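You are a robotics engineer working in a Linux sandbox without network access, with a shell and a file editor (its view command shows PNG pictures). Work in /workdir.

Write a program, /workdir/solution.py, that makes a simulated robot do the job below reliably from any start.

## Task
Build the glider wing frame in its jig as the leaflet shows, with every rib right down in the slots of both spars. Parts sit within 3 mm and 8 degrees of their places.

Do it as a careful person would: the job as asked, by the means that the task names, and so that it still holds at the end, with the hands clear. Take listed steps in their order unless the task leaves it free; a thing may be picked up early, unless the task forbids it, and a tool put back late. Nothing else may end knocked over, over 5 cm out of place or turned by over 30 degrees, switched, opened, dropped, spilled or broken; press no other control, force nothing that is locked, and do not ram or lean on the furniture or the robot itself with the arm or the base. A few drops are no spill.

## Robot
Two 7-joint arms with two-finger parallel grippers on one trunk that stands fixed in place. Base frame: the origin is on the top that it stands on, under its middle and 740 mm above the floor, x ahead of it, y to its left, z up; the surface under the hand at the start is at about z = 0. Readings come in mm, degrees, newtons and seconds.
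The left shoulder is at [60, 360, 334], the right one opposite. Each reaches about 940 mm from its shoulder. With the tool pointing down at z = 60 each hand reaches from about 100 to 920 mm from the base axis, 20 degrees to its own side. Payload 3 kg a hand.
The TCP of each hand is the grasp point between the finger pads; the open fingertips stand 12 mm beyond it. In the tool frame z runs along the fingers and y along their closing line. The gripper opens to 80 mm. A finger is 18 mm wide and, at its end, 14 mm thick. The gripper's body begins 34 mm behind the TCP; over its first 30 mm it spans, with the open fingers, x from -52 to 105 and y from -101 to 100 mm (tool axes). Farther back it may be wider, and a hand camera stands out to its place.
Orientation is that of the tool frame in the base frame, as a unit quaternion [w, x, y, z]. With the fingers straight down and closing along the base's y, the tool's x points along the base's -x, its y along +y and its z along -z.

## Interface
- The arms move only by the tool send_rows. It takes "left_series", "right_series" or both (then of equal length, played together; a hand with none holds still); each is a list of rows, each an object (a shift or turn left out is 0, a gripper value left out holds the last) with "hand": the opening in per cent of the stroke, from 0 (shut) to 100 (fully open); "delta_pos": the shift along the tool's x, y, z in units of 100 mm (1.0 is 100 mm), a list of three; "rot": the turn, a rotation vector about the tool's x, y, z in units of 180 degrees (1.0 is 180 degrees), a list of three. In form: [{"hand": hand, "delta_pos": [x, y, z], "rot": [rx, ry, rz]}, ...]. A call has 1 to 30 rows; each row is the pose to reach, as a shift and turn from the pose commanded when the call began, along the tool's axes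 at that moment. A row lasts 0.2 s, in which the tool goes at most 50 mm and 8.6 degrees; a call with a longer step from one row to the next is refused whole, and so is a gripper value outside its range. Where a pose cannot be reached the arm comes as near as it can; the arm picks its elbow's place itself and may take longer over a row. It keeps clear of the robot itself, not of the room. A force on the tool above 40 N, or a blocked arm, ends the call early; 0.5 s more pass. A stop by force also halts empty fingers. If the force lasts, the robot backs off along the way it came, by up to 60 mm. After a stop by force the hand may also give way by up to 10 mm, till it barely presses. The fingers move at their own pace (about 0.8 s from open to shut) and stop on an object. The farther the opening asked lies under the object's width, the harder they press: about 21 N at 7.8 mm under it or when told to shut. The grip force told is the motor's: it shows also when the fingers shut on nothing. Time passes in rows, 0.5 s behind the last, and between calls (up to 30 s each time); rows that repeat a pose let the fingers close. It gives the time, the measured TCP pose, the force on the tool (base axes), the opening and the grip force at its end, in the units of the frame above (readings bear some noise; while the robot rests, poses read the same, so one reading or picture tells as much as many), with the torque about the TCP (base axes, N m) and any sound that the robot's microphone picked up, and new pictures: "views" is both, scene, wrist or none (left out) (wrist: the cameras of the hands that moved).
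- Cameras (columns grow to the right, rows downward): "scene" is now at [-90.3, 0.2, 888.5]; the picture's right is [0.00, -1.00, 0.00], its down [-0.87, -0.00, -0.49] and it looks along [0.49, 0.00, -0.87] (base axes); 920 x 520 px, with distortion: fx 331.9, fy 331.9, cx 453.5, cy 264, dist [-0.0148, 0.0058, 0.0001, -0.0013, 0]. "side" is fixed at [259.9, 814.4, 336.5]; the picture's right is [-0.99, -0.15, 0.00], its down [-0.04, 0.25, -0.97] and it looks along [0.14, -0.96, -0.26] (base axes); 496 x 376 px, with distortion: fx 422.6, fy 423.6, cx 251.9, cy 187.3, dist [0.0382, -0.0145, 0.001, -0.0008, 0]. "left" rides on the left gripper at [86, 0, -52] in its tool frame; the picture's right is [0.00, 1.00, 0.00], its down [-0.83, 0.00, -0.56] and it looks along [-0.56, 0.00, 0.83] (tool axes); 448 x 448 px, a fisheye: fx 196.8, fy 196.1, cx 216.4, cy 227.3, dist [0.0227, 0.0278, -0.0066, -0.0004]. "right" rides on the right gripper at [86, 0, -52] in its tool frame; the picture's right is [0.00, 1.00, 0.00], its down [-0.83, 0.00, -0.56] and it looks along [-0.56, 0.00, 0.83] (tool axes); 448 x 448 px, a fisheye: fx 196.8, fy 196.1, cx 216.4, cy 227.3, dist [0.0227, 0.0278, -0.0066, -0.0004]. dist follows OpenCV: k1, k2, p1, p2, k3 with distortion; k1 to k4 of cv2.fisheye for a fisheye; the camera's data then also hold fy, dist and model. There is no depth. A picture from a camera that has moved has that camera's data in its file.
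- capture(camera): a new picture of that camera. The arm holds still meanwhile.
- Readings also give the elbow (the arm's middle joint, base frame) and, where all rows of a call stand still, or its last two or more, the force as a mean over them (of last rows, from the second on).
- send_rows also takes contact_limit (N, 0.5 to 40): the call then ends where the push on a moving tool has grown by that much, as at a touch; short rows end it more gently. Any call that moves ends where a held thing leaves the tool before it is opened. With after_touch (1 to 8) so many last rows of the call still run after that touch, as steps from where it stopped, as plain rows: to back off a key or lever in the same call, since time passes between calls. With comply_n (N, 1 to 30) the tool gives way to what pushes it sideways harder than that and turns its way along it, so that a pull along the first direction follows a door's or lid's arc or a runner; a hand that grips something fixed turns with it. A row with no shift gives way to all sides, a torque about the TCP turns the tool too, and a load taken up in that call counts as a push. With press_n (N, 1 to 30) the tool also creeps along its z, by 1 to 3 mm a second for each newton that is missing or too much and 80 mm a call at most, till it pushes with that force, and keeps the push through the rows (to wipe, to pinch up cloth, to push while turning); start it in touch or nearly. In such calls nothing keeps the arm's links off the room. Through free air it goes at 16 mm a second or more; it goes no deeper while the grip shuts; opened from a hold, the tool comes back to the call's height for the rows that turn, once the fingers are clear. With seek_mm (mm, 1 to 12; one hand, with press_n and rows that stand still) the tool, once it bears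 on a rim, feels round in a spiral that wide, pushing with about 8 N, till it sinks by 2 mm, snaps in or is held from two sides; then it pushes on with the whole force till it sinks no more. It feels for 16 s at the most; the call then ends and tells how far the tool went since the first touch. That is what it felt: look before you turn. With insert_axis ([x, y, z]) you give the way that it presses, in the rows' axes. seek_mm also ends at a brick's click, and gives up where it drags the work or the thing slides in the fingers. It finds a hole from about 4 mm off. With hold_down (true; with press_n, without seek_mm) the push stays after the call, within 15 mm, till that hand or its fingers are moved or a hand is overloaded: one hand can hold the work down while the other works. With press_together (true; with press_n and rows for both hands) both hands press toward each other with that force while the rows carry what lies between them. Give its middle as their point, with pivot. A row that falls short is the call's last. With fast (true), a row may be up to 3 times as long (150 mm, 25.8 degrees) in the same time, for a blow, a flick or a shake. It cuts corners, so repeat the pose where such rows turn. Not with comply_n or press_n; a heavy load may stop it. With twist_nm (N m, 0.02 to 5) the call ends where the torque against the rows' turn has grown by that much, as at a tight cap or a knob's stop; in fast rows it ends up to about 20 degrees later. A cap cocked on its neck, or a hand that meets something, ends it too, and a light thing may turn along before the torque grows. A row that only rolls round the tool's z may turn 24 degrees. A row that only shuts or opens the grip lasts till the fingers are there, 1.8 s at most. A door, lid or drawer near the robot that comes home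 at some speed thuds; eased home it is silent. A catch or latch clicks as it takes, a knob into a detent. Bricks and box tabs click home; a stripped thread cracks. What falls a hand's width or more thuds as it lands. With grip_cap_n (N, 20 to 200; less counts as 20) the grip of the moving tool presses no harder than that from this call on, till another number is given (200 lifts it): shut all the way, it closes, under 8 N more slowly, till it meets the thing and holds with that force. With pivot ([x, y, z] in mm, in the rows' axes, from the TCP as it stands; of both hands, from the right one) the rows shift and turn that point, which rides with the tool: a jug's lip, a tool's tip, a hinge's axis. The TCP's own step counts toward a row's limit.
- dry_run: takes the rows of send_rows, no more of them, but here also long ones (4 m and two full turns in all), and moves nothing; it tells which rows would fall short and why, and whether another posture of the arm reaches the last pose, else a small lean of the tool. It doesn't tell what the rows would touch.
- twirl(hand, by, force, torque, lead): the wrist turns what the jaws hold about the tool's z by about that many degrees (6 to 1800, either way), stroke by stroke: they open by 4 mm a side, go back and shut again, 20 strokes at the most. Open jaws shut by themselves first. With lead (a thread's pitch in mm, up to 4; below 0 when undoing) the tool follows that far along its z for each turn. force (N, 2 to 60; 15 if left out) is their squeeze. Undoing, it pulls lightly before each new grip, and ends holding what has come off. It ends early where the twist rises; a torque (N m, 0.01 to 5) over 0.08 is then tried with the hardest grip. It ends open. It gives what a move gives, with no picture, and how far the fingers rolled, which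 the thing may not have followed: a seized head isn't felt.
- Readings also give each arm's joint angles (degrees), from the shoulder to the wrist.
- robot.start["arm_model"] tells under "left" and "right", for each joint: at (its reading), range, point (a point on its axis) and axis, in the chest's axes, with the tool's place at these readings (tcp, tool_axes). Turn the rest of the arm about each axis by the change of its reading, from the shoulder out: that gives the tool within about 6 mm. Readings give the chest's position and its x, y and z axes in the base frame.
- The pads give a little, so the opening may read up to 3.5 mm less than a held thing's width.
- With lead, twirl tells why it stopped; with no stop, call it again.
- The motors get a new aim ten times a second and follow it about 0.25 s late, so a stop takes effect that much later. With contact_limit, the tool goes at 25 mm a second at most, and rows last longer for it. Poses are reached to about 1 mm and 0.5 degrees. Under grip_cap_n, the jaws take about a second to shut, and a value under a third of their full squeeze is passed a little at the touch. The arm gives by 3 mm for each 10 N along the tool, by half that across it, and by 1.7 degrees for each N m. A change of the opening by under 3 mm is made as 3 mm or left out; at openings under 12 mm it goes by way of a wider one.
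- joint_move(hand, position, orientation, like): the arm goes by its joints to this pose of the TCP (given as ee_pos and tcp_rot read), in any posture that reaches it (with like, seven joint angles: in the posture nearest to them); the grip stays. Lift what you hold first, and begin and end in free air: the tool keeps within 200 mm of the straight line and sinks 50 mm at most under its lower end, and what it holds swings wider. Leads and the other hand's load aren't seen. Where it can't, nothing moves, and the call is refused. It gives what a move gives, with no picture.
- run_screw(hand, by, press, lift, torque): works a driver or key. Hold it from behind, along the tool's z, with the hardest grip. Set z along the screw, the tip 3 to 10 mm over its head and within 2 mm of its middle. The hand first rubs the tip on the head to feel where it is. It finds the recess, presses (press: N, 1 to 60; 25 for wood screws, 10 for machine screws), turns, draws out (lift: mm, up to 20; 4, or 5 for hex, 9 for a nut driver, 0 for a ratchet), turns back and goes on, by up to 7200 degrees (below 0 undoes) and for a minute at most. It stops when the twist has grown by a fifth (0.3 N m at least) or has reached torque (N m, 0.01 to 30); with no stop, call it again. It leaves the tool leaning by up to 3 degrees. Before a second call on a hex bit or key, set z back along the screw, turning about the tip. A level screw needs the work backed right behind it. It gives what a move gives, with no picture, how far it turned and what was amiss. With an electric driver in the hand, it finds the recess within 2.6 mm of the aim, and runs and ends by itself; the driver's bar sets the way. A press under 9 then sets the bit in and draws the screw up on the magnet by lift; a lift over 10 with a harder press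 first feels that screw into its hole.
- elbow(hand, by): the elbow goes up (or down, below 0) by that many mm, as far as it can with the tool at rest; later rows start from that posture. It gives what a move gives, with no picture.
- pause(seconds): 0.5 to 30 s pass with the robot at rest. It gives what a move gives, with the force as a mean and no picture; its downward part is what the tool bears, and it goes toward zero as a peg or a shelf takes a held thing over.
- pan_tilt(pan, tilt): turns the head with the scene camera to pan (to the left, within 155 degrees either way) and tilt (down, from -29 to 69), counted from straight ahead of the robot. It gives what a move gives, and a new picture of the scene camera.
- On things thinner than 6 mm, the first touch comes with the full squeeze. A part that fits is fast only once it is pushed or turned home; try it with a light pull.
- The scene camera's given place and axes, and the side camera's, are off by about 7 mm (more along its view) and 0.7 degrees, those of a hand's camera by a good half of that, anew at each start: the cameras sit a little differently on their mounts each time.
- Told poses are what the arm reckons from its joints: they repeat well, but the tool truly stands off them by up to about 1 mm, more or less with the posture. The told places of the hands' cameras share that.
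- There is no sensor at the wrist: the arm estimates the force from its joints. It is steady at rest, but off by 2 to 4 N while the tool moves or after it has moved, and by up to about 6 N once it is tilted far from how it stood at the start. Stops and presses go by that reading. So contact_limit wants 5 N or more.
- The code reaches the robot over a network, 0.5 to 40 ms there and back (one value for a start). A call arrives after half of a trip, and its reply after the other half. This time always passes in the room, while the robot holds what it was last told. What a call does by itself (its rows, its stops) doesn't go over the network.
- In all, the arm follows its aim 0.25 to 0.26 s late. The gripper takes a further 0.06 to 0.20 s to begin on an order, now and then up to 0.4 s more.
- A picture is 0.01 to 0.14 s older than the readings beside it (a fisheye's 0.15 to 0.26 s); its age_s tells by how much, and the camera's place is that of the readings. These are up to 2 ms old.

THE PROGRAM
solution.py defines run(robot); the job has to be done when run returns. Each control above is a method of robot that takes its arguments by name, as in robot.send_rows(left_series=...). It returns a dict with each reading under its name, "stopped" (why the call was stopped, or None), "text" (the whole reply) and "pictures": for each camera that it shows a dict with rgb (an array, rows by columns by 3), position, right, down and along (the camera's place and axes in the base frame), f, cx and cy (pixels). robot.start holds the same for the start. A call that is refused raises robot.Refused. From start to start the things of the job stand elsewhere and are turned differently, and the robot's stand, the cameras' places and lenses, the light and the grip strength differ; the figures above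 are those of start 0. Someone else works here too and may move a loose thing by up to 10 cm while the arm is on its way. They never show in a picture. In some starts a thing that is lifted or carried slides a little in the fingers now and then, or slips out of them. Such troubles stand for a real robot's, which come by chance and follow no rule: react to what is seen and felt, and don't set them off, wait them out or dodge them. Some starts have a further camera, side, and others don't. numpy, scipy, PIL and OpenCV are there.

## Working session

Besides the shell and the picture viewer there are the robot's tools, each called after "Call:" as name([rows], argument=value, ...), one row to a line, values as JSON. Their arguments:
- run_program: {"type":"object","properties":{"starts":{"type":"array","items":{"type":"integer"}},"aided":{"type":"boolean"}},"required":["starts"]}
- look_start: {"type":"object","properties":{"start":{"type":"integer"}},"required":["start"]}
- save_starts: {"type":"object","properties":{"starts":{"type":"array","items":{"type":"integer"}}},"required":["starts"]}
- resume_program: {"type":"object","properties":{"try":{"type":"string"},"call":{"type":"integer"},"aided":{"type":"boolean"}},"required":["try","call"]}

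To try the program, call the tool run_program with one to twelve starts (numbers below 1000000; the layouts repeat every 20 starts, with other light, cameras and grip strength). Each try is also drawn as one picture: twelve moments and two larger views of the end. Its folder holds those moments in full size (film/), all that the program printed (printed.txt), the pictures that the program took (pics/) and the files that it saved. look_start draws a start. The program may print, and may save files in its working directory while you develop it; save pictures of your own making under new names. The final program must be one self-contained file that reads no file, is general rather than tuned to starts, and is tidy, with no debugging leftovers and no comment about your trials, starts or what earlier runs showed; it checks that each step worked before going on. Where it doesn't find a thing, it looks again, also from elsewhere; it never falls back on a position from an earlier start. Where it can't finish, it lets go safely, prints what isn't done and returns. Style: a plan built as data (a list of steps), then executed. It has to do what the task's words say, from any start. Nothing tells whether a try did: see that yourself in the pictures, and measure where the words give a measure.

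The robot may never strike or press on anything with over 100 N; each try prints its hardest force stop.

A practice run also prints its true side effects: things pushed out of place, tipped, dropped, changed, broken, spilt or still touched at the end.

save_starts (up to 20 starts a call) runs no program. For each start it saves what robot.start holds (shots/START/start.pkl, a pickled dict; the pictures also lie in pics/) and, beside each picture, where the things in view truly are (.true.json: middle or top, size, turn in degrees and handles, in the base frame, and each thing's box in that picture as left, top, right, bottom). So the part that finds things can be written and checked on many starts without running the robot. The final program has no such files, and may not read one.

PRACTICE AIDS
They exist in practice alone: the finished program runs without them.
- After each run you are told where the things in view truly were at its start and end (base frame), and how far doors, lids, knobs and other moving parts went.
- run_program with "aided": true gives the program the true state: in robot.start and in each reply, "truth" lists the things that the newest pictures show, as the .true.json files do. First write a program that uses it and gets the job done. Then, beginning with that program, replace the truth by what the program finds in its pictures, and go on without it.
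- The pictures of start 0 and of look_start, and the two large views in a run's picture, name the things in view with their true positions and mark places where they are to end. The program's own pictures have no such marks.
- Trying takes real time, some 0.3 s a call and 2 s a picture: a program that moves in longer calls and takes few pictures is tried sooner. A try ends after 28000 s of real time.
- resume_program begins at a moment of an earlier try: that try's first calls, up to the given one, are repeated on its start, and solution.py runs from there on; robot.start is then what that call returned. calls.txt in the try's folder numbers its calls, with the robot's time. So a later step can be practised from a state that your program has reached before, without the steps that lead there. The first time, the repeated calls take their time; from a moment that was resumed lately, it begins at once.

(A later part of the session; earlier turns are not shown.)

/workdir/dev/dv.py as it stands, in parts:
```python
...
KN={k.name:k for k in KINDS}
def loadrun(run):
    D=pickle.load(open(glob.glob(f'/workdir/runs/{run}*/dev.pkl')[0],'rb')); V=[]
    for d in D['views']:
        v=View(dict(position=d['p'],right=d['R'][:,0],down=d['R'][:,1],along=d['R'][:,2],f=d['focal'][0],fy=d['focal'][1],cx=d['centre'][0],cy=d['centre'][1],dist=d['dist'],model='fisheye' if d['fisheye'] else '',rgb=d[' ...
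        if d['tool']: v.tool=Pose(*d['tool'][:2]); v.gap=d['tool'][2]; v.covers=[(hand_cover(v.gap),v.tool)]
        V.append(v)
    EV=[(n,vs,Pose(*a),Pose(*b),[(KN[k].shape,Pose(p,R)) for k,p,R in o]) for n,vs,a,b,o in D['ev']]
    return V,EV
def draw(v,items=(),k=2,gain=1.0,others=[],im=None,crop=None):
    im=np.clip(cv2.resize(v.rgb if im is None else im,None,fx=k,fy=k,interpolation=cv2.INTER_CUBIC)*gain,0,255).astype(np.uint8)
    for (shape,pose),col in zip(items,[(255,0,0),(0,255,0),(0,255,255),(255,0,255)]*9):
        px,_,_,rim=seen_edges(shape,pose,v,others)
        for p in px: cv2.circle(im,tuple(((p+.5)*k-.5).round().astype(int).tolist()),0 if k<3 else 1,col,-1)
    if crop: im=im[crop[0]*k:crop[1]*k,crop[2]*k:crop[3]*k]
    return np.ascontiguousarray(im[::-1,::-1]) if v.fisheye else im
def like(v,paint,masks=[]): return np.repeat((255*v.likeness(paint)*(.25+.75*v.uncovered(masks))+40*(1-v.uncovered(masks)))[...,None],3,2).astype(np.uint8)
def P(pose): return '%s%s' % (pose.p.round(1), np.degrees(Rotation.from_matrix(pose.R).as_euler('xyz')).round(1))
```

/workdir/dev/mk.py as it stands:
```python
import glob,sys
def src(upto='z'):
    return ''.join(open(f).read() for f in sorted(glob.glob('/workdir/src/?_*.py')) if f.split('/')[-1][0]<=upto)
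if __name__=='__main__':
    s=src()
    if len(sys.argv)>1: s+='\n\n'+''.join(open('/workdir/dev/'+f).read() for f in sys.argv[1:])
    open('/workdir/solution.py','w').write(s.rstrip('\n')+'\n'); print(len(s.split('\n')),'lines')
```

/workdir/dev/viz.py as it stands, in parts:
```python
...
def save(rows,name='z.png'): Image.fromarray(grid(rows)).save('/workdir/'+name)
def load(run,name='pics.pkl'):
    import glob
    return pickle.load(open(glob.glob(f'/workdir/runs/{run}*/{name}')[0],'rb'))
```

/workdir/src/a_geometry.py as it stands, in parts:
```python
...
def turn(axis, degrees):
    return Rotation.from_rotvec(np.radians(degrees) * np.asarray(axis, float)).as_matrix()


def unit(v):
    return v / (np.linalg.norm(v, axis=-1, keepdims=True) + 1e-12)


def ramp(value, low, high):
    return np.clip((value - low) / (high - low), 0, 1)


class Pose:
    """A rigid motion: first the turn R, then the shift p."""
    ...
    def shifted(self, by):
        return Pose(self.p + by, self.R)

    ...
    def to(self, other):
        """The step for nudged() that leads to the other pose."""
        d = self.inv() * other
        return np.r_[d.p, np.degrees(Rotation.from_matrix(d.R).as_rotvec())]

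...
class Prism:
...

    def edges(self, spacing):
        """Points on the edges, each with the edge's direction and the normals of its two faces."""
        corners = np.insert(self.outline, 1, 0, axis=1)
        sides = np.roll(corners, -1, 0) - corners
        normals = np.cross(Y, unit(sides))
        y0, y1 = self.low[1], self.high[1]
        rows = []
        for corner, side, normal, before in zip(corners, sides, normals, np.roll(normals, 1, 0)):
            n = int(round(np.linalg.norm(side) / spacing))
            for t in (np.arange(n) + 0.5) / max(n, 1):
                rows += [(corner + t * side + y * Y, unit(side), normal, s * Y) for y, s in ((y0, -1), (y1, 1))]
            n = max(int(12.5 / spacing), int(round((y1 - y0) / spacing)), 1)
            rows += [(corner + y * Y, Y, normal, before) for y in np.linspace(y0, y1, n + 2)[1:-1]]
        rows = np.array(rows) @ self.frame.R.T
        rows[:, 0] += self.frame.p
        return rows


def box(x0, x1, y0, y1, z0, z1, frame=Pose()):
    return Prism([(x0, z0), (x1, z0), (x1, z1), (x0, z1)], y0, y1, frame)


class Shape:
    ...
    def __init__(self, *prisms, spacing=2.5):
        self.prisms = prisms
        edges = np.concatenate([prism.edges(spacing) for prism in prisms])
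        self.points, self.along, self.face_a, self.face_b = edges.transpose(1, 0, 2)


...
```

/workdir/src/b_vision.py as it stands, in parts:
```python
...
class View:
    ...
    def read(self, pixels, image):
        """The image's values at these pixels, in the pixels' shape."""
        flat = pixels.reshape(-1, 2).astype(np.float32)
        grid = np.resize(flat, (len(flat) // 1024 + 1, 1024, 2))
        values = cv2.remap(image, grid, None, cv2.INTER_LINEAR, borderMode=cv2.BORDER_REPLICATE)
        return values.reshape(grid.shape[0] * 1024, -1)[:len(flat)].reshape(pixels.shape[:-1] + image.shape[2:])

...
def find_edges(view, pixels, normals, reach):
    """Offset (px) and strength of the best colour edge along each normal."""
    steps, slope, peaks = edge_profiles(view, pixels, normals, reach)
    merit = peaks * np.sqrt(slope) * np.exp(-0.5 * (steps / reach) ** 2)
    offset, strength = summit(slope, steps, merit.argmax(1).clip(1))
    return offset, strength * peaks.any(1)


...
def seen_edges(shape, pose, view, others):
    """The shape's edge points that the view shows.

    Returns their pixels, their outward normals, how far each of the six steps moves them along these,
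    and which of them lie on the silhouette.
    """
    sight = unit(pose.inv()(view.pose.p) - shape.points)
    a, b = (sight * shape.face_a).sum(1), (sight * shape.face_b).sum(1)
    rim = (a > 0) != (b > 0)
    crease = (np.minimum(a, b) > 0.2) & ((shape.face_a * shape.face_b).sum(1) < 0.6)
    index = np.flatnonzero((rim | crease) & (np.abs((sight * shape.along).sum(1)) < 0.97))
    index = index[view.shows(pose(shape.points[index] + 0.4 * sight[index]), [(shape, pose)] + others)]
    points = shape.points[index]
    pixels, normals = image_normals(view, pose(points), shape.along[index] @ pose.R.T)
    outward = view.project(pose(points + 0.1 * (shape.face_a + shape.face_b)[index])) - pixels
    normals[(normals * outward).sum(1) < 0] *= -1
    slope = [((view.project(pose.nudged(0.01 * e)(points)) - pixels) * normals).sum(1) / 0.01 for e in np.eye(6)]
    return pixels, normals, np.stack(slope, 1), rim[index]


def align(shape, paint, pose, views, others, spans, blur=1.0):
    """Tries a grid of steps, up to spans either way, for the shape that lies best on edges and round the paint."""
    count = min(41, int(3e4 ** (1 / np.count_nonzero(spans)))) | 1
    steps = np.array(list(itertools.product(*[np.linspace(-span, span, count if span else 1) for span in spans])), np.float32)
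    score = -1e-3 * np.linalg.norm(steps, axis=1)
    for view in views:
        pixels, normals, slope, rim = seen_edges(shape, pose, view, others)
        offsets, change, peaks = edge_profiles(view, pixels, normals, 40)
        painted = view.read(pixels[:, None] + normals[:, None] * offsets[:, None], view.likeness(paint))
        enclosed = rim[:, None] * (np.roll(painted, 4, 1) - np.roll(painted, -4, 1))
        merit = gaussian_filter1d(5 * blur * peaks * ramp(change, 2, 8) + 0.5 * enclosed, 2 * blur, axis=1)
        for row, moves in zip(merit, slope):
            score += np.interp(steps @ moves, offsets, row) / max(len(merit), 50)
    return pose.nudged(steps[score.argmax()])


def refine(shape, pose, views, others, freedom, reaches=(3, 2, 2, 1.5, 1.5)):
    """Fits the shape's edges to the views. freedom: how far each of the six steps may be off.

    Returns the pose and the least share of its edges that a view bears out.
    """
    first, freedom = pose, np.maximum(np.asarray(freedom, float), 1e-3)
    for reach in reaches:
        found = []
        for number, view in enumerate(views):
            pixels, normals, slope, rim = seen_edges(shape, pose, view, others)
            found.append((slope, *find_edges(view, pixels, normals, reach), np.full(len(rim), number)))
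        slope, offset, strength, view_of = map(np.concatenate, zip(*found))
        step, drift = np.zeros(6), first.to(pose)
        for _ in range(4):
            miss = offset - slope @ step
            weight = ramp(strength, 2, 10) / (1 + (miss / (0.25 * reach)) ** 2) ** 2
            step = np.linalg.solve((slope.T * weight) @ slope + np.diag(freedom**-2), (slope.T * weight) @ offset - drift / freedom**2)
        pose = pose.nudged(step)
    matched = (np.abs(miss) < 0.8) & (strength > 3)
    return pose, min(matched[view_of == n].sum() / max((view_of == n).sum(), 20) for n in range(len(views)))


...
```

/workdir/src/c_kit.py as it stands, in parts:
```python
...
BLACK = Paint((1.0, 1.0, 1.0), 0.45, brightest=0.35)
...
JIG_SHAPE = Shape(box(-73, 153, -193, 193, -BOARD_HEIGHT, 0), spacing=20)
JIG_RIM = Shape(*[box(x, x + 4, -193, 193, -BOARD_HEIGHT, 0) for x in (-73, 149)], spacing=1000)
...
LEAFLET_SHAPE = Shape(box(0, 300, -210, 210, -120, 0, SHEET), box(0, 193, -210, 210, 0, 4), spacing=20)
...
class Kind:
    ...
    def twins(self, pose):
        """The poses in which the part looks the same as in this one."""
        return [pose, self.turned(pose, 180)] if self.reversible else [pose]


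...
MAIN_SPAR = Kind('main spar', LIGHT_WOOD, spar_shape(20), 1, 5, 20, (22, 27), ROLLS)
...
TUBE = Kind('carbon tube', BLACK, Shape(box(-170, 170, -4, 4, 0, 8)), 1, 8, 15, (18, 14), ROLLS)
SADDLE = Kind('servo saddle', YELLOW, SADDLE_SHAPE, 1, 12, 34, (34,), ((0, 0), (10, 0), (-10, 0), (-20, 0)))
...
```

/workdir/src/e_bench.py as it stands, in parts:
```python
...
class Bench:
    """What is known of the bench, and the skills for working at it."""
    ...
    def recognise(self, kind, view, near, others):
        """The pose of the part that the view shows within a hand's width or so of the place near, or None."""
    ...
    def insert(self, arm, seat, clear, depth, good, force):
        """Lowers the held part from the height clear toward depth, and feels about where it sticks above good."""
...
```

```bash
cd /workdir/dev && cat viz.py | head -20; cat > t6.py <<'E'
from dv import *
V,EV=loadrun('035_start0'); V8,EV8=loadrun('035_start8')
T0=Pose((449,-55,10),turn(Z,90)); T8=Pose((449,-105,10),turn(Z,90))
ims=[]
for v,T in ((V[37],T0),(V[38],T0),(V8[39],T8)):
    ims.append(draw(v,[],k=1,gain=1.3))
ims.append(draw(V[39],[],k=1,gain=1.3))
im=np.vstack([np.hstack(ims[:2]),np.hstack(ims[2:])]); save(cv2.resize(im,None,fx=1.4,fy=1.4,interpolation=cv2.INTER_CUBIC))
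E
python t6.py
```

```text
import sys; sys.path.insert(0,'/workdir/dev')
from lib0 import *
from PIL import Image
def top(cam,x0,x1,y0,y1,z,s=4,grid=10,gain=1.0):
    """x up, y left"""
    im=ortho(cam,(x1,y1,z),(0,-1,0),(-1,0,0),y1-y0,x1-x0,s)
    im=np.clip(im*gain,0,255).astype(np.uint8)
    for x in range(int(np.ceil(x0/grid))*grid,int(x1)+1,grid):
        v=int(round((x1-x)*s)); cv2.line(im,(0,v),(8,v),(255,255,0),1); cv2.putText(im,str(x),(10,v+4),0,0.35,(255,255,0),1)
    for y in range(int(np.ceil(y0/grid))*grid,int(y1)+1,grid):
        u=int(round((y1-y)*s)); cv2.line(im,(u,0),(u,8),(255,255,0),1); cv2.putText(im,str(y),(u-14,20),0,0.35,(255,255,0),1)
    return im
def plane(cam,axis,val,a0,a1,z0,z1,s=5,grid=10,gain=1.0):
    """vertical plane; axis 0: x=val, horizontal y (left=+); axis 1: y=val, horizontal x"""
    if axis==0: im=ortho(cam,(val,a1,z1),(0,-1,0),(0,0,-1),a1-a0,z1-z0,s); U=lambda a:(a1-a)*s
    else: im=ortho(cam,(a0,val,z1),(1,0,0),(0,0,-1),a1-a0,z1-z0,s); U=lambda a:(a-a0)*s
    im=np.clip(im*gain,0,255).astype(np.uint8)
    for z in range(int(np.ceil(z0/5))*5,int(z1)+1,5):
        v=int(round((z1-z)*s)); cv2.line(im,(0,v),(8,v),(255,255,0),1); cv2.putText(im,str(z),(10,v+4),0,0.35,(255,255,0),1)
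    for a in range(int(np.ceil(a0/grid))*grid,int(a1)+1,grid):Traceback (most recent call last):
  File "/workdir/dev/t6.py", line 8, in <module>
    im=np.vstack([np.hstack(ims[:2]),np.hstack(ims[2:])]); save(cv2.resize(im,None,fx=1.4,fy=1.4,interpolation=cv2.INTER_CUBIC))
                                                           ~~~~^^^^^^^^^^^^^^^^^^^^^^^^^^^^^^^^^^^^^^^^^^^^^^^^^^^^^^^^^^^^^^^^^
  File "/workdir/dev/viz.py", line 32, in save
    def save(rows,name='z.png'): Image.fromarray(grid(rows)).save('/workdir/'+name)
                                                 ~~~~^^^^^^
  File "/workdir/dev/viz.py", line 29, in grid
    h=max(i.shape[0] for i in r); rs.append(np.hstack([np.pad(i,((0,h-i.shape[0]),(0,2),(0,0))) for i in r]))
                                                       ~~~~~~^^^^^^^^^^^^^^^^^^^^^^^^^^^^^^^^^^
    pad_width = _as_pairs(pad_width, array.ndim, as_index=True)
    return np.broadcast_to(x, (ndim, 2)).tolist()
           ~~~~~~~~~~~~~~~^^^^^^^^^^^^^^
    return _broadcast_to(array, shape, subok=subok, readonly=True)
    it = np.nditer(
        (array,), flags=['multi_index', 'refs_ok', 'zerosize_ok'] + extras,
        op_flags=['readonly'], itershape=shape, order='C')
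ValueError: operands could not be broadcast together with remapped shapes [original->remapped]: (3,2)  and requested shape (1,2)
```

View /workdir/z.png

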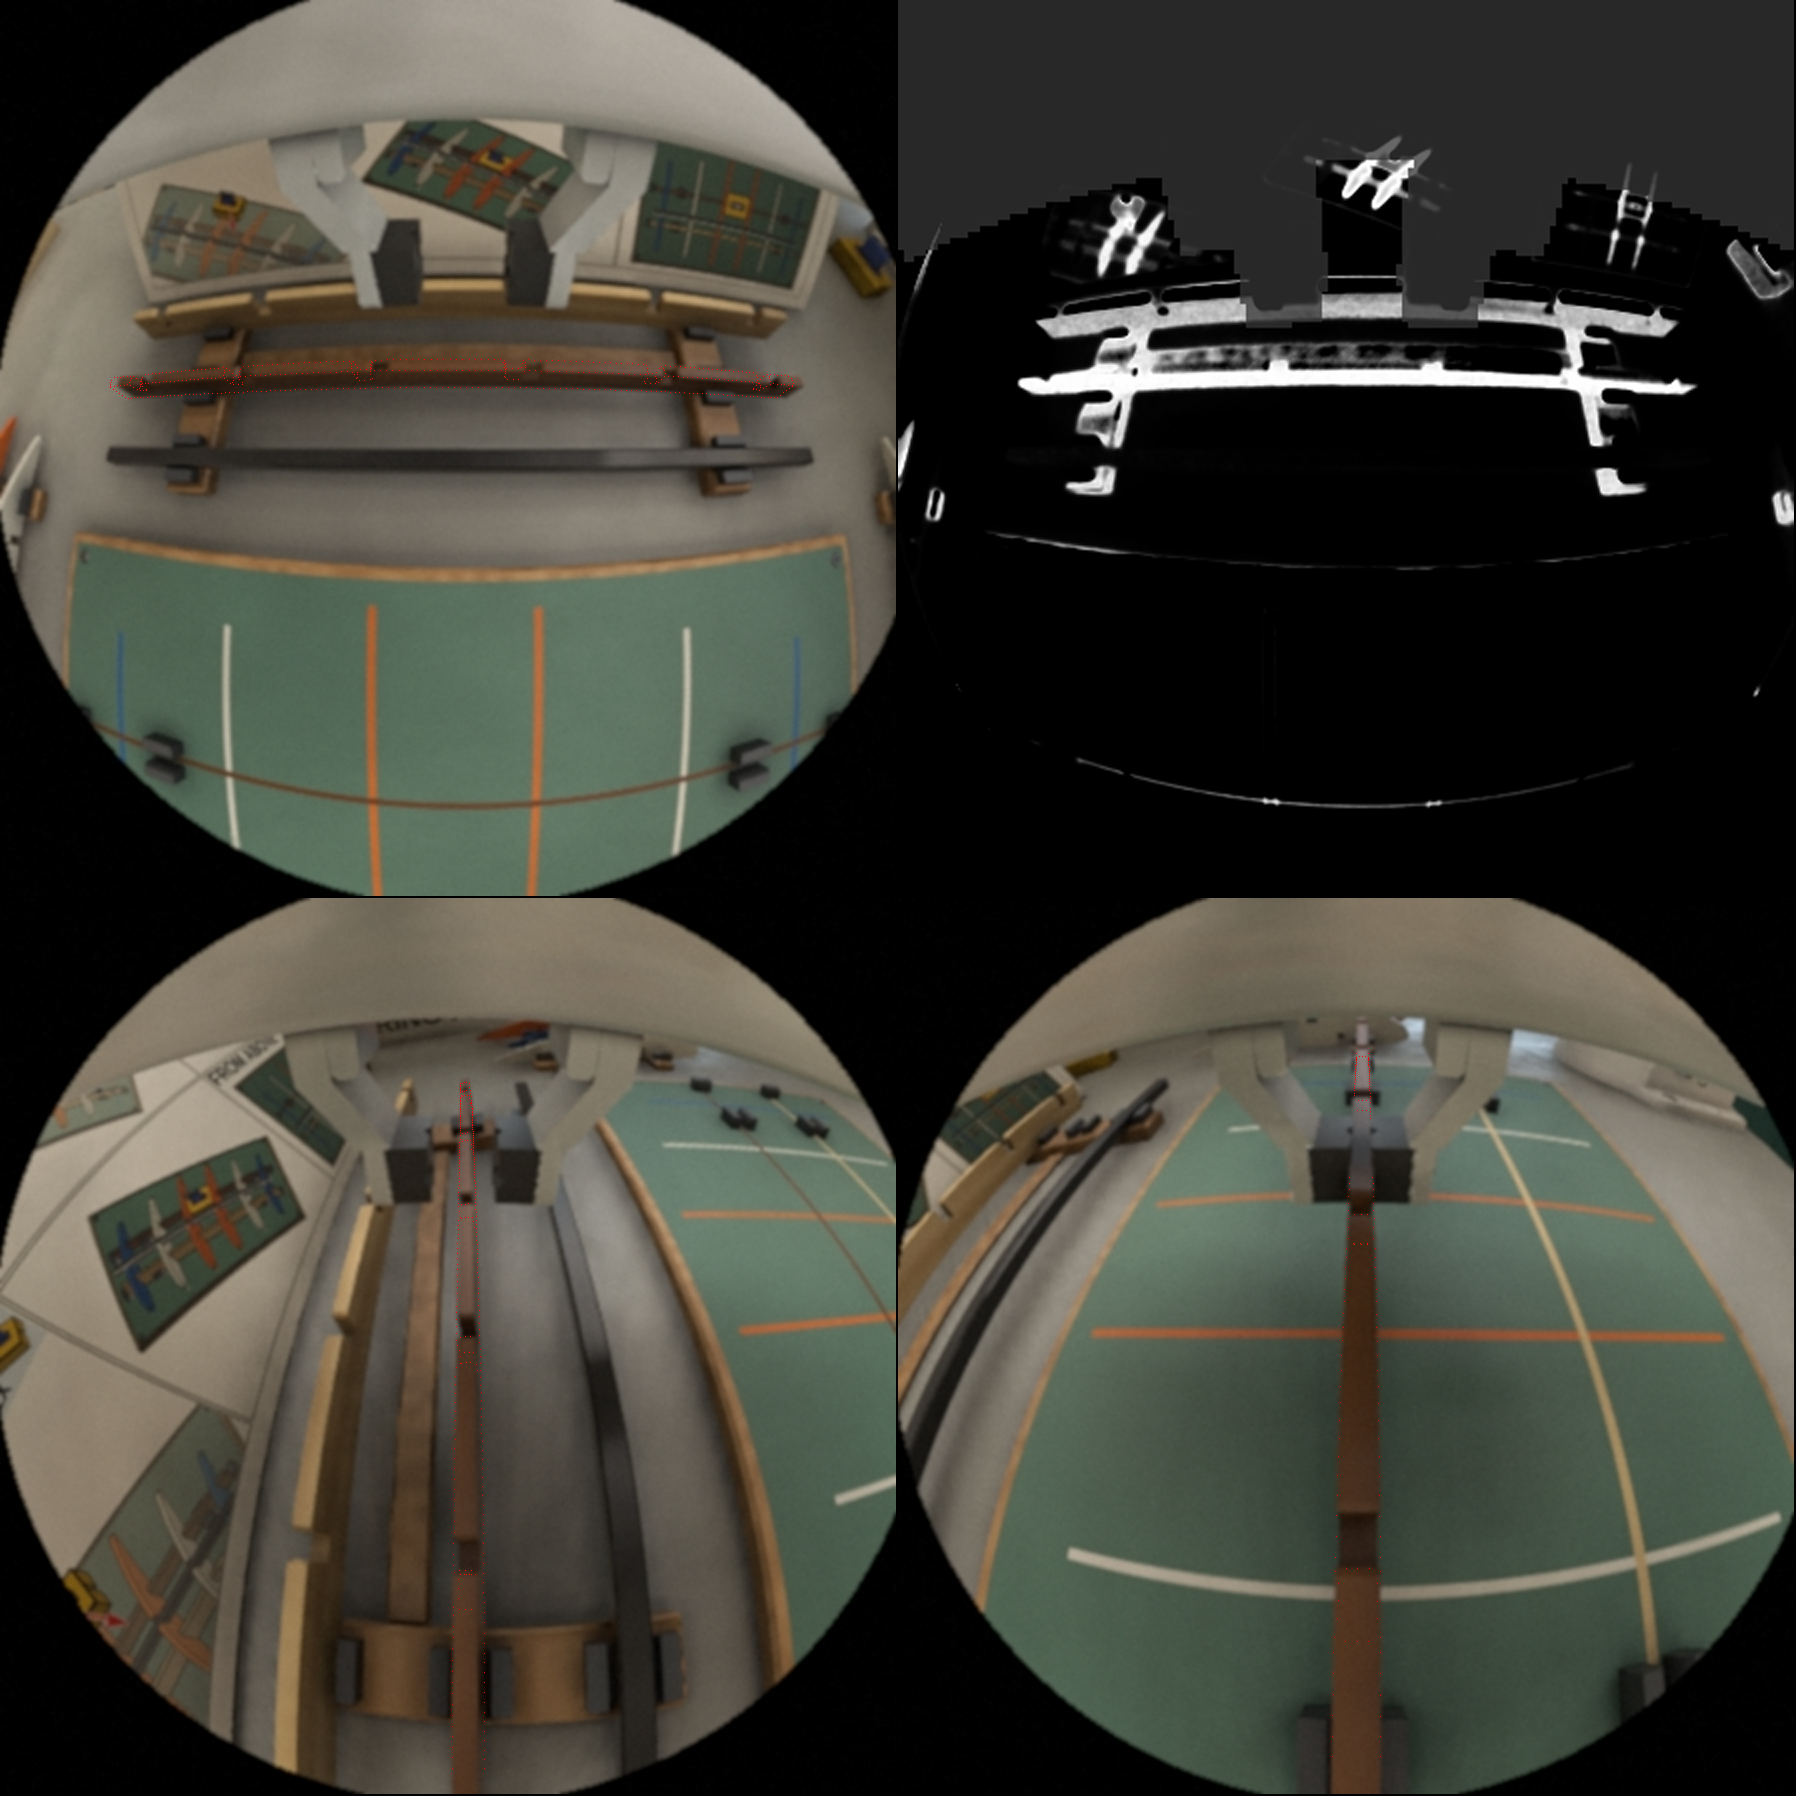

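```bash
cd /workdir/dev && cat > t6.py <<'E'
from dv import *
V,EV=loadrun('035_start0'); V8,EV8=loadrun('035_start8')
T0=Pose((449,-55,10),turn(Z,90)); T8=Pose((449,-105,10),turn(Z,90))
r=[]
for v,T in ((V[37],T0),(V8[39],T8)):
    r.append([draw(v,[(TUBE.shape,T)],k=3,gain=1.3,crop=(150,260,20,430))])
r.append([draw(V[37],[],k=3,im=like(V[37],BLACK),crop=(150,260,20,430))])
r.append([draw(v,[],k=1,gain=1.3) for v in (V[38],V[39],V[40])])
save(r)
E
python t6.py
```

```text
(no output)
```

View /workdir/z.png

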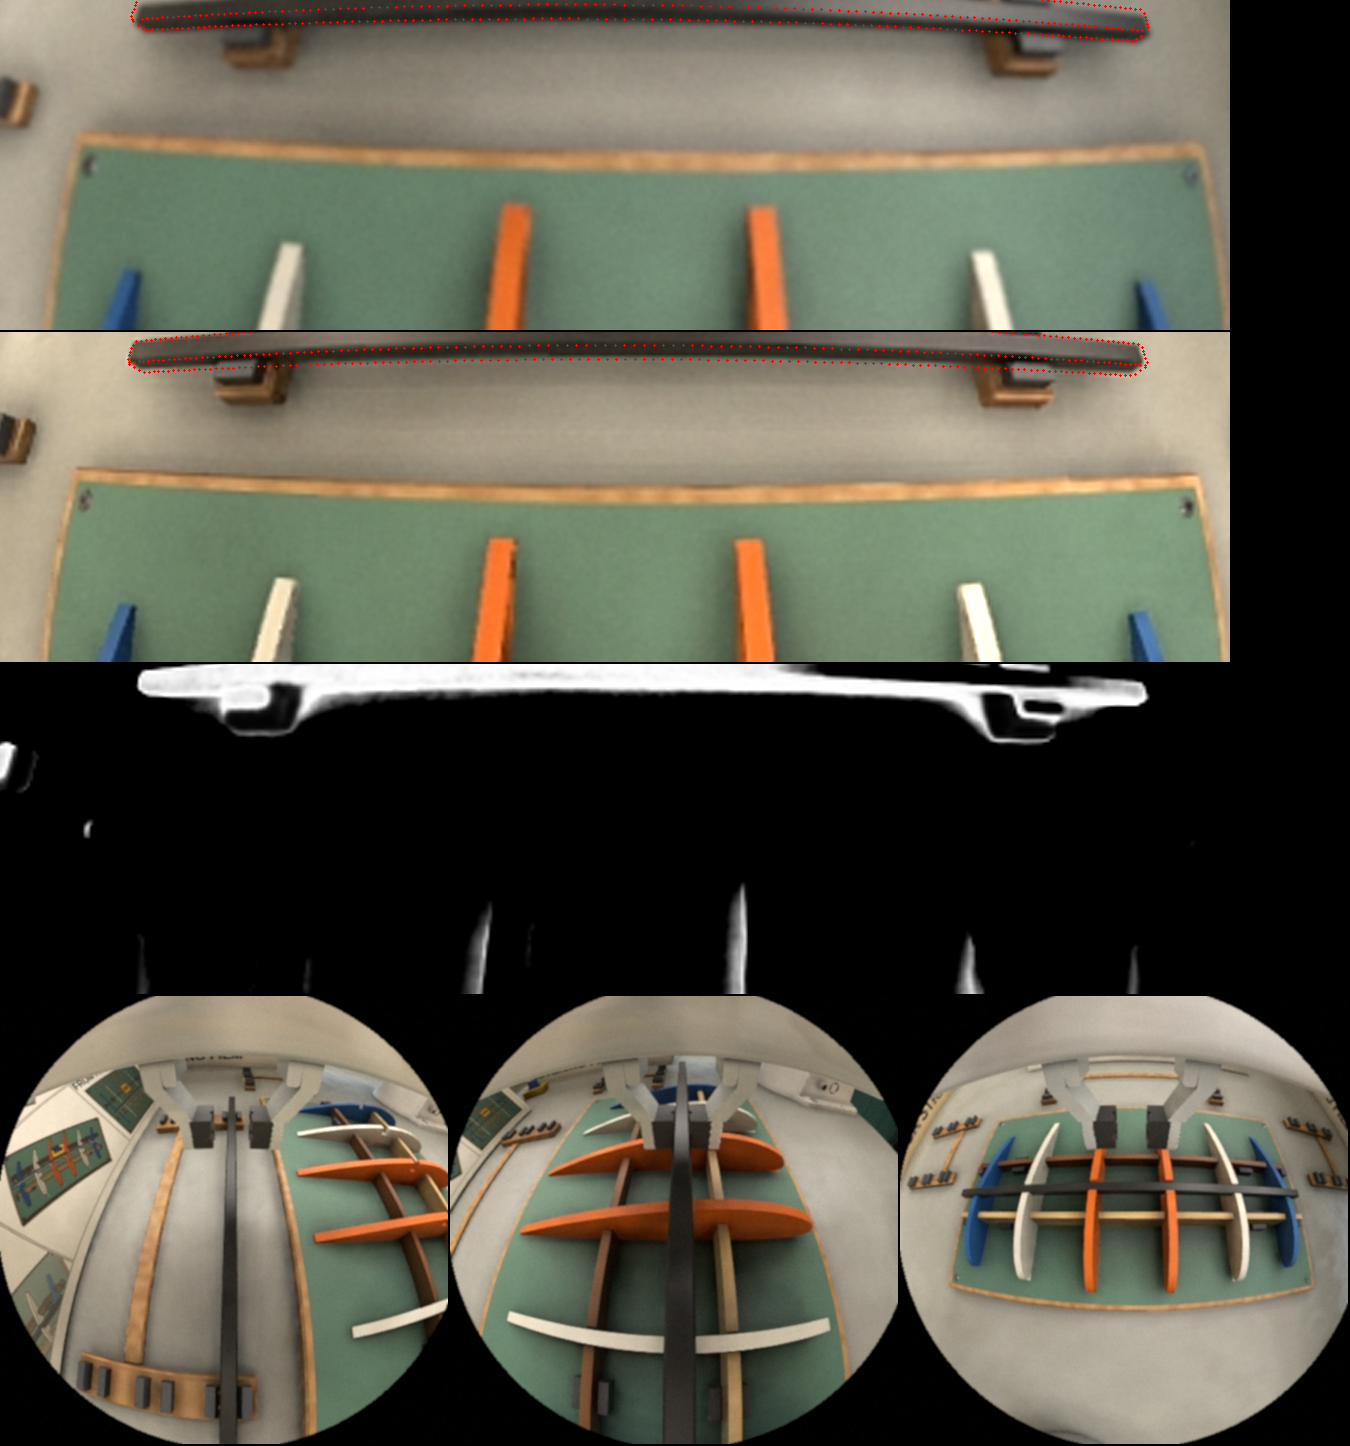

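```bash
cd /workdir && python - <<'E'
s=open('src/a_geometry.py').read()
a=s.index("    def edges(self, spacing):"); b=s.index("def box(")
s=s[:a]+'''    def edges(self, spacing):
        """Rows of a point on an edge, the edge's direction and the normals of its two faces; and a weight for each row.

        A long straight edge weighs no more than one of 16 points.
        """
        corners = np.insert(self.outline, 1, 0, axis=1)
        sides = np.roll(corners, -1, 0) - corners
        normals = np.cross(Y, unit(sides))
        y0, y1 = self.low[1], self.high[1]
        edges = []
        for corner, side, normal, before in zip(corners, sides, normals, np.roll(normals, 1, 0)):
            n = int(round(np.linalg.norm(side) / spacing))
            edges += [[(corner + (i + 0.5) / n * side + y * Y, unit(side), normal, s * Y) for i in range(n)] for y, s in ((y0, -1), (y1, 1))]
            n = max(int(12.5 / spacing), int(round((y1 - y0) / spacing)), 1)
            edges.append([(corner + y * Y, Y, normal, before) for y in np.linspace(y0, y1, n + 2)[1:-1]])
        rows = np.array([row for edge in edges for row in edge]) @ self.frame.R.T
        rows[:, 0] += self.frame.p
        return rows, [min(1, 16 / len(edge)) for edge in edges for _ in edge]


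'''+s[b:]
s=s.replace('''        edges = np.concatenate([prism.edges(spacing) for prism in prisms])
        self.points, self.along, self.face_a, self.face_b = edges.transpose(1, 0, 2)''','''        rows, self.weight = map(np.concatenate, zip(*[prism.edges(spacing) for prism in prisms]))
        self.points, self.along, self.face_a, self.face_b = rows.transpose(1, 0, 2)''')
open('src/a_geometry.py','w').write(s)

s=open('src/b_vision.py').read()
s=s.replace('''    and which of them lie on the silhouette.''','''    which of them lie on the silhouette, and their weights.''')
s=s.replace("np.stack(slope, 1), rim[index]","np.stack(slope, 1), rim[index], shape.weight[index]")
s=s.replace('''        pixels, normals, slope, rim = seen_edges(shape, pose, view, others)
        offsets''','''        pixels, normals, slope, rim, worth = seen_edges(shape, pose, view, others)
        offsets''')
s=s.replace('''        for row, moves in zip(merit, slope):
            score += np.interp(steps @ moves, offsets, row) / max(len(merit), 50)''','''        for row, moves in zip(merit * worth[:, None], slope):
            score += np.interp(steps @ moves, offsets, row) / max(worth.sum(), 50)''')
s=s.replace('''            pixels, normals, slope, rim = seen_edges(shape, pose, view, others)
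            found.append((slope, *find_edges(view, pixels, normals, reach), np.full(len(rim), number)))
        slope, offset, strength, view_of =''','''            pixels, normals, slope, _, worth = seen_edges(shape, pose, view, others)
            found.append((slope, worth, *find_edges(view, pixels, normals, reach), np.full(len(worth), number)))
        slope, worth, offset, strength, view_of =''')
s=s.replace("weight = ramp(strength, 2, 10) /","weight = worth * ramp(strength, 2, 10) /")
s=s.replace('''    matched = (np.abs(miss) < 0.8) & (strength > 3)
    return pose, min(matched[view_of == n].sum() / max((view_of == n).sum(), 20)''','''    matched = worth * (np.abs(miss) < 0.8) * (strength > 3)
    return pose, min(matched[view_of == n].sum() / max(worth[view_of == n].sum(), 20)''')
open('src/b_vision.py','w').write(s)
s=open('dev/dv.py').read()
s=s.replace("px,_,_,rim=seen_edges","px,_,_,rim,_=seen_edges")
open('dev/dv.py','w').write(s)
E
cat > dev/t7.py <<'E'
# replay of the pick-up vision on logged runs, against the truth
from dv import *
import json,sys
def truth(run):
    i=int(run.split('start')[1])%20; T=[]
    for c in ('scene','side','left','right'):
        try: T+=json.load(open(f'/workdir/shots/{i}/pics/000_{c}.true.json'))['things']
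        except FileNotFoundError: pass
    return T
def true_pose(kind,T,near):
    ts=[t for t in T if t['name']==('wing rib' if 'rib' in kind.name else kind.name)]
    t=min(ts,key=lambda t:np.linalg.norm(np.array(t['centre'])-near(kind.middle)))
    R=turn(Z,t['yaw']+(90 if 'rib' in kind.name else 0)); p=Pose(np.array(t['centre'])-R@kind.middle,R)
    if kind is SADDLE: p.p[2]=0
    return p
rng=np.random.default_rng(0)
for run in sys.argv[2:]:
    V,EV=loadrun(run); T=truth(run); b=Bench.__new__(Bench); b.seated=[]
    D={t['name']:t for t in T}; b.jig=Pose((255,D['main spar']['centre'][1],9)); l=D['leaflet']; Rl=turn(Z,l['yaw']+90); b.leaflet=Pose(np.array(l['centre'])-Rl@[96.5,0,133],Rl)
    for n,vs,a,out,o in EV:
        if len(vs)!=2 or n=='frame' or not(sys.argv[1]=='all' or sys.argv[1] in n): continue
        k=KN[n]; tp=true_pose(k,T,out); others=o+[(JIG_SHAPE,b.jig),(LEAFLET_SHAPE,b.leaflet)]
        b.lookalikes=lambda: [(JIG_RIM,b.jig),(LEAFLET_SHAPE,b.leaflet)]+[(s,p) for s,p in o if p.p[0]<325]
        fits=[]; old=Bench.match
        def m(*a): r=old(b,*a); fits.append(r); return r
        b.match=m
        p=b.recognise(k,V[vs[0]],tp.shifted(rng.normal(0,3,3)*(1,1,0)),others)
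        d=lambda p: min((tp.to(q) for q in k.twins(p)),key=lambda s:abs(s[5]))[[0,1,2,5]].round(1)
        wrong=max([s for q,s in fits if np.linalg.norm(d(q))>6]+[0])
        if not p: print(run,n,'NONE',[round(s,2) for q,s in fits]); continue
        s1=max(s for q,s in fits); p2,s2=old(b,k,p,[V[i] for i in vs],others)
        print(run,n[:6],vs,d(p),'%.2f (wrong %.2f) |'%(s1,wrong),d(p2),'%.2f'%s2)
E
cd dev; python t7.py all 035_start0 035_start8
```

```text
035_start0 rear s [10, 11] [-0.3 -0.2  0.   0.1] 0.72 (wrong 0.53) | [-0.4 -0.1 -0.1 -0. ] 0.69
035_start0 main s [14, 15] [ 0.1 -0.1  0.1  0.1] 0.79 (wrong 0.51) | [-0.2 -0.1 -0.2  0. ] 0.78
035_start0 orange [18, 19] [-0.3 -0.2 -0.4  0.1] 0.87 (wrong 0.45) | [-0.1  0.  -0.7 -0. ] 0.86
035_start0 orange [21, 22] [-1.   0.  -0.9 -0.2] 0.84 (wrong 0.41) | [-1.1 -0.  -1.  -0.3] 0.83
035_start0 white  [24, 25] [-0.  -0.  -0.4  0. ] 0.86 (wrong 0.42) | [-0.   0.1 -0.5 -0. ] 0.87
035_start0 white  [28, 29] [ 0.   0.1 -1.  -0.2] 0.87 (wrong 0.60) | [-0.1 -0.1 -1.3 -0.2] 0.86
035_start0 blue r [31, 32] [-0.2 -0.4  0.   0.1] 0.87 (wrong 0.35) | [-0.2 -0.2 -0.3  0. ] 0.87
035_start0 blue r [34, 35] [ 0.1  0.6 -0.5 -0.3] 0.84 (wrong 0.42) | [ 0.1  0.2 -1.  -0.2] 0.82
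035_start0 carbon [37, 38] [ 1.1 -1.  -0.6  0.1] 0.86 (wrong 0.78) | [ 2.5 -0.2 -1.9  0. ] 0.75
035_start0 servo  [41, 42] [-1.  -1.1 -0.7 -0.1] 0.66 (wrong 0.37) | [-0.9 -0.9  0.2 -0.1] 0.63
035_start8 rear s [10, 11] [-1.2  0.3 -0.6  0. ] 0.78 (wrong 0.58) | [-1.   0.3 -0.6 -0. ] 0.71
035_start8 main s [14, 15] [-1.2  0.8  0.7  0. ] 0.89 (wrong 0.00) | [-1.2  0.8  0.6  0.1] 0.26
035_start8 main s [16, 17] [-0.3  0.3 -0.1  0.1] 0.84 (wrong 0.00) | [-0.2  0.1  0.   0.1] 0.78
035_start8 orange [20, 21] [ 0.6 -0.5 -0.1  0.2] 0.89 (wrong 0.45) | [ 0.5  0.4 -1.5  0. ] 0.86
035_start8 orange [23, 24] [-0.5 -0.  -0.4 -0.3] 0.87 (wrong 0.44) | [-0.7 -0.4 -1.1 -0.5] 0.85
035_start8 white  [26, 27] [ 0.6 -0.5 -0.4  0.1] 0.89 (wrong 0.44) | [ 0.8  0.2 -1.6  0.1] 0.86
035_start8 white  [29, 30] [-0.1 -0.3 -1.  -0.5] 0.88 (wrong 0.40) | [ 0.  -0.5 -1.2 -0.3] 0.87
035_start8 blue r [32, 33] [ 0.7 -0.2 -0.1  0.1] 0.89 (wrong 0.39) | [ 0.6  0.3 -0.8  0.1] 0.90
035_start8 blue r [35, 36] [ 0.   0.3 -0.  -0.4] 0.84 (wrong 0.39) | [ 0.2 -0.3 -0.9 -0.4] 0.82
035_start8 carbon [39, 40] [-0.9  1.1 -0.5  0. ] 0.84 (wrong 0.60) | [-0.8  0.9 -0.4  0.1] 0.79
035_start8 carbon [41, 42] [-0.6  1.1 -0.7 -0. ] 0.80 (wrong 0.52) | [-0.7  1.  -0.6 -0.1] 0.79
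035_start8 servo  [47, 48] [-55.9 -55.9  -0.9 -29.3] 0.67 (wrong 0.67) | [-56.2 -56.3  -0.3 -29. ] 0.73
```

```bash
cd /workdir/dev && awk '/STEP main/,/took main/' ../runs/035_start8/log.txt | cut -c1-180; cat > t6.py <<'E'
from dv import *
V,EV=loadrun('035_start8')
T8=Pose((521,-105,10),turn(Z,90))
save([[draw(V[i],[(MAIN_SPAR.shape,T8)],k=2,gain=1.0,crop=(100,400,60,390)) for i in (15,17)]])
print(P(V[15].tool),P(V[17].tool))
E
python t6.py
```

```text
  92.2 STEP main spar into the jig call 51 cpu 11
 100.0     refine main spar v [14] [518.9 -99.9  16.7][  0.1   0.  -90.5] step [ 0.52  0.35 -0.81  0.06  0.02  0.7 ] share 0.55
 100.0     refine main spar v [14] [ 521.9 -103.8   10.6][-0.2 -0.1 90. ] step [-0.81  1.55  2.31 -0.15 -0.07  0.12] share 0.88
 100.0     refine main spar v [14] [ 522.1 -163.8   10.4][-0.2 -0.1 90. ] step [-0.44  1.43  2.16 -0.22 -0.06  0.08] share 0.71
 100.0     grasp ('[ 512.8 -103.8   29.6][ 27.   0. -90.]', 27)
 105.8     refine main spar v [14, 15] [ 521.7 -103.8   10.7][-0.1 -0.1 90.1] step [ 0.04 -0.33  0.02  0.06 -0.03  0.08] share 0.45
 105.8     grasp ('[ 512.6 -103.8   29.6][ 27.   -0.  -89.9]', 27)
 111.0     refine main spar v [16] [ 521.4 -104.7    9.9][-0.2 -0.  90.1] step [-0.04  0.    0.04 -0.08  0.07 -0.01] share 0.83
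 111.0     refine main spar v [16] [ 521.4 -104.7    9.9][-0.1  0.  90.1] step [-0.    0.15  0.3  -0.12  0.03  0.03] share 0.83
 111.0     refine main spar v [16] [ 521.6 -164.7    9.8][-0.2  0.  90.1] step [ 0.01  1.04  1.48 -0.24  0.04 -0.05] share 0.67
 111.0     grasp ('[ 512.3 -104.7   28.8][ 27.   -0.  -89.9]', 27)
 116.7     refine main spar v [16, 17] [ 521.4 -104.8   10. ][-0.5 -0.  90. ] step [-0.12  0.02  0.13 -0.34 -0.07  0.11] share 0.84
 116.7     grasp ('[ 512.3 -104.8   29. ][ 27.  -0. -90.]', 27)
 124.9   took main spar gap 4.2 slip [-0.11  0.   -0.54  0.    0.31  0.  ] call 65
[ 492.5 -103.3   70. ][153.1  -0.2  90.4] [ 492.3 -104.8   68.8][152.9  -0.1  89.9]
```

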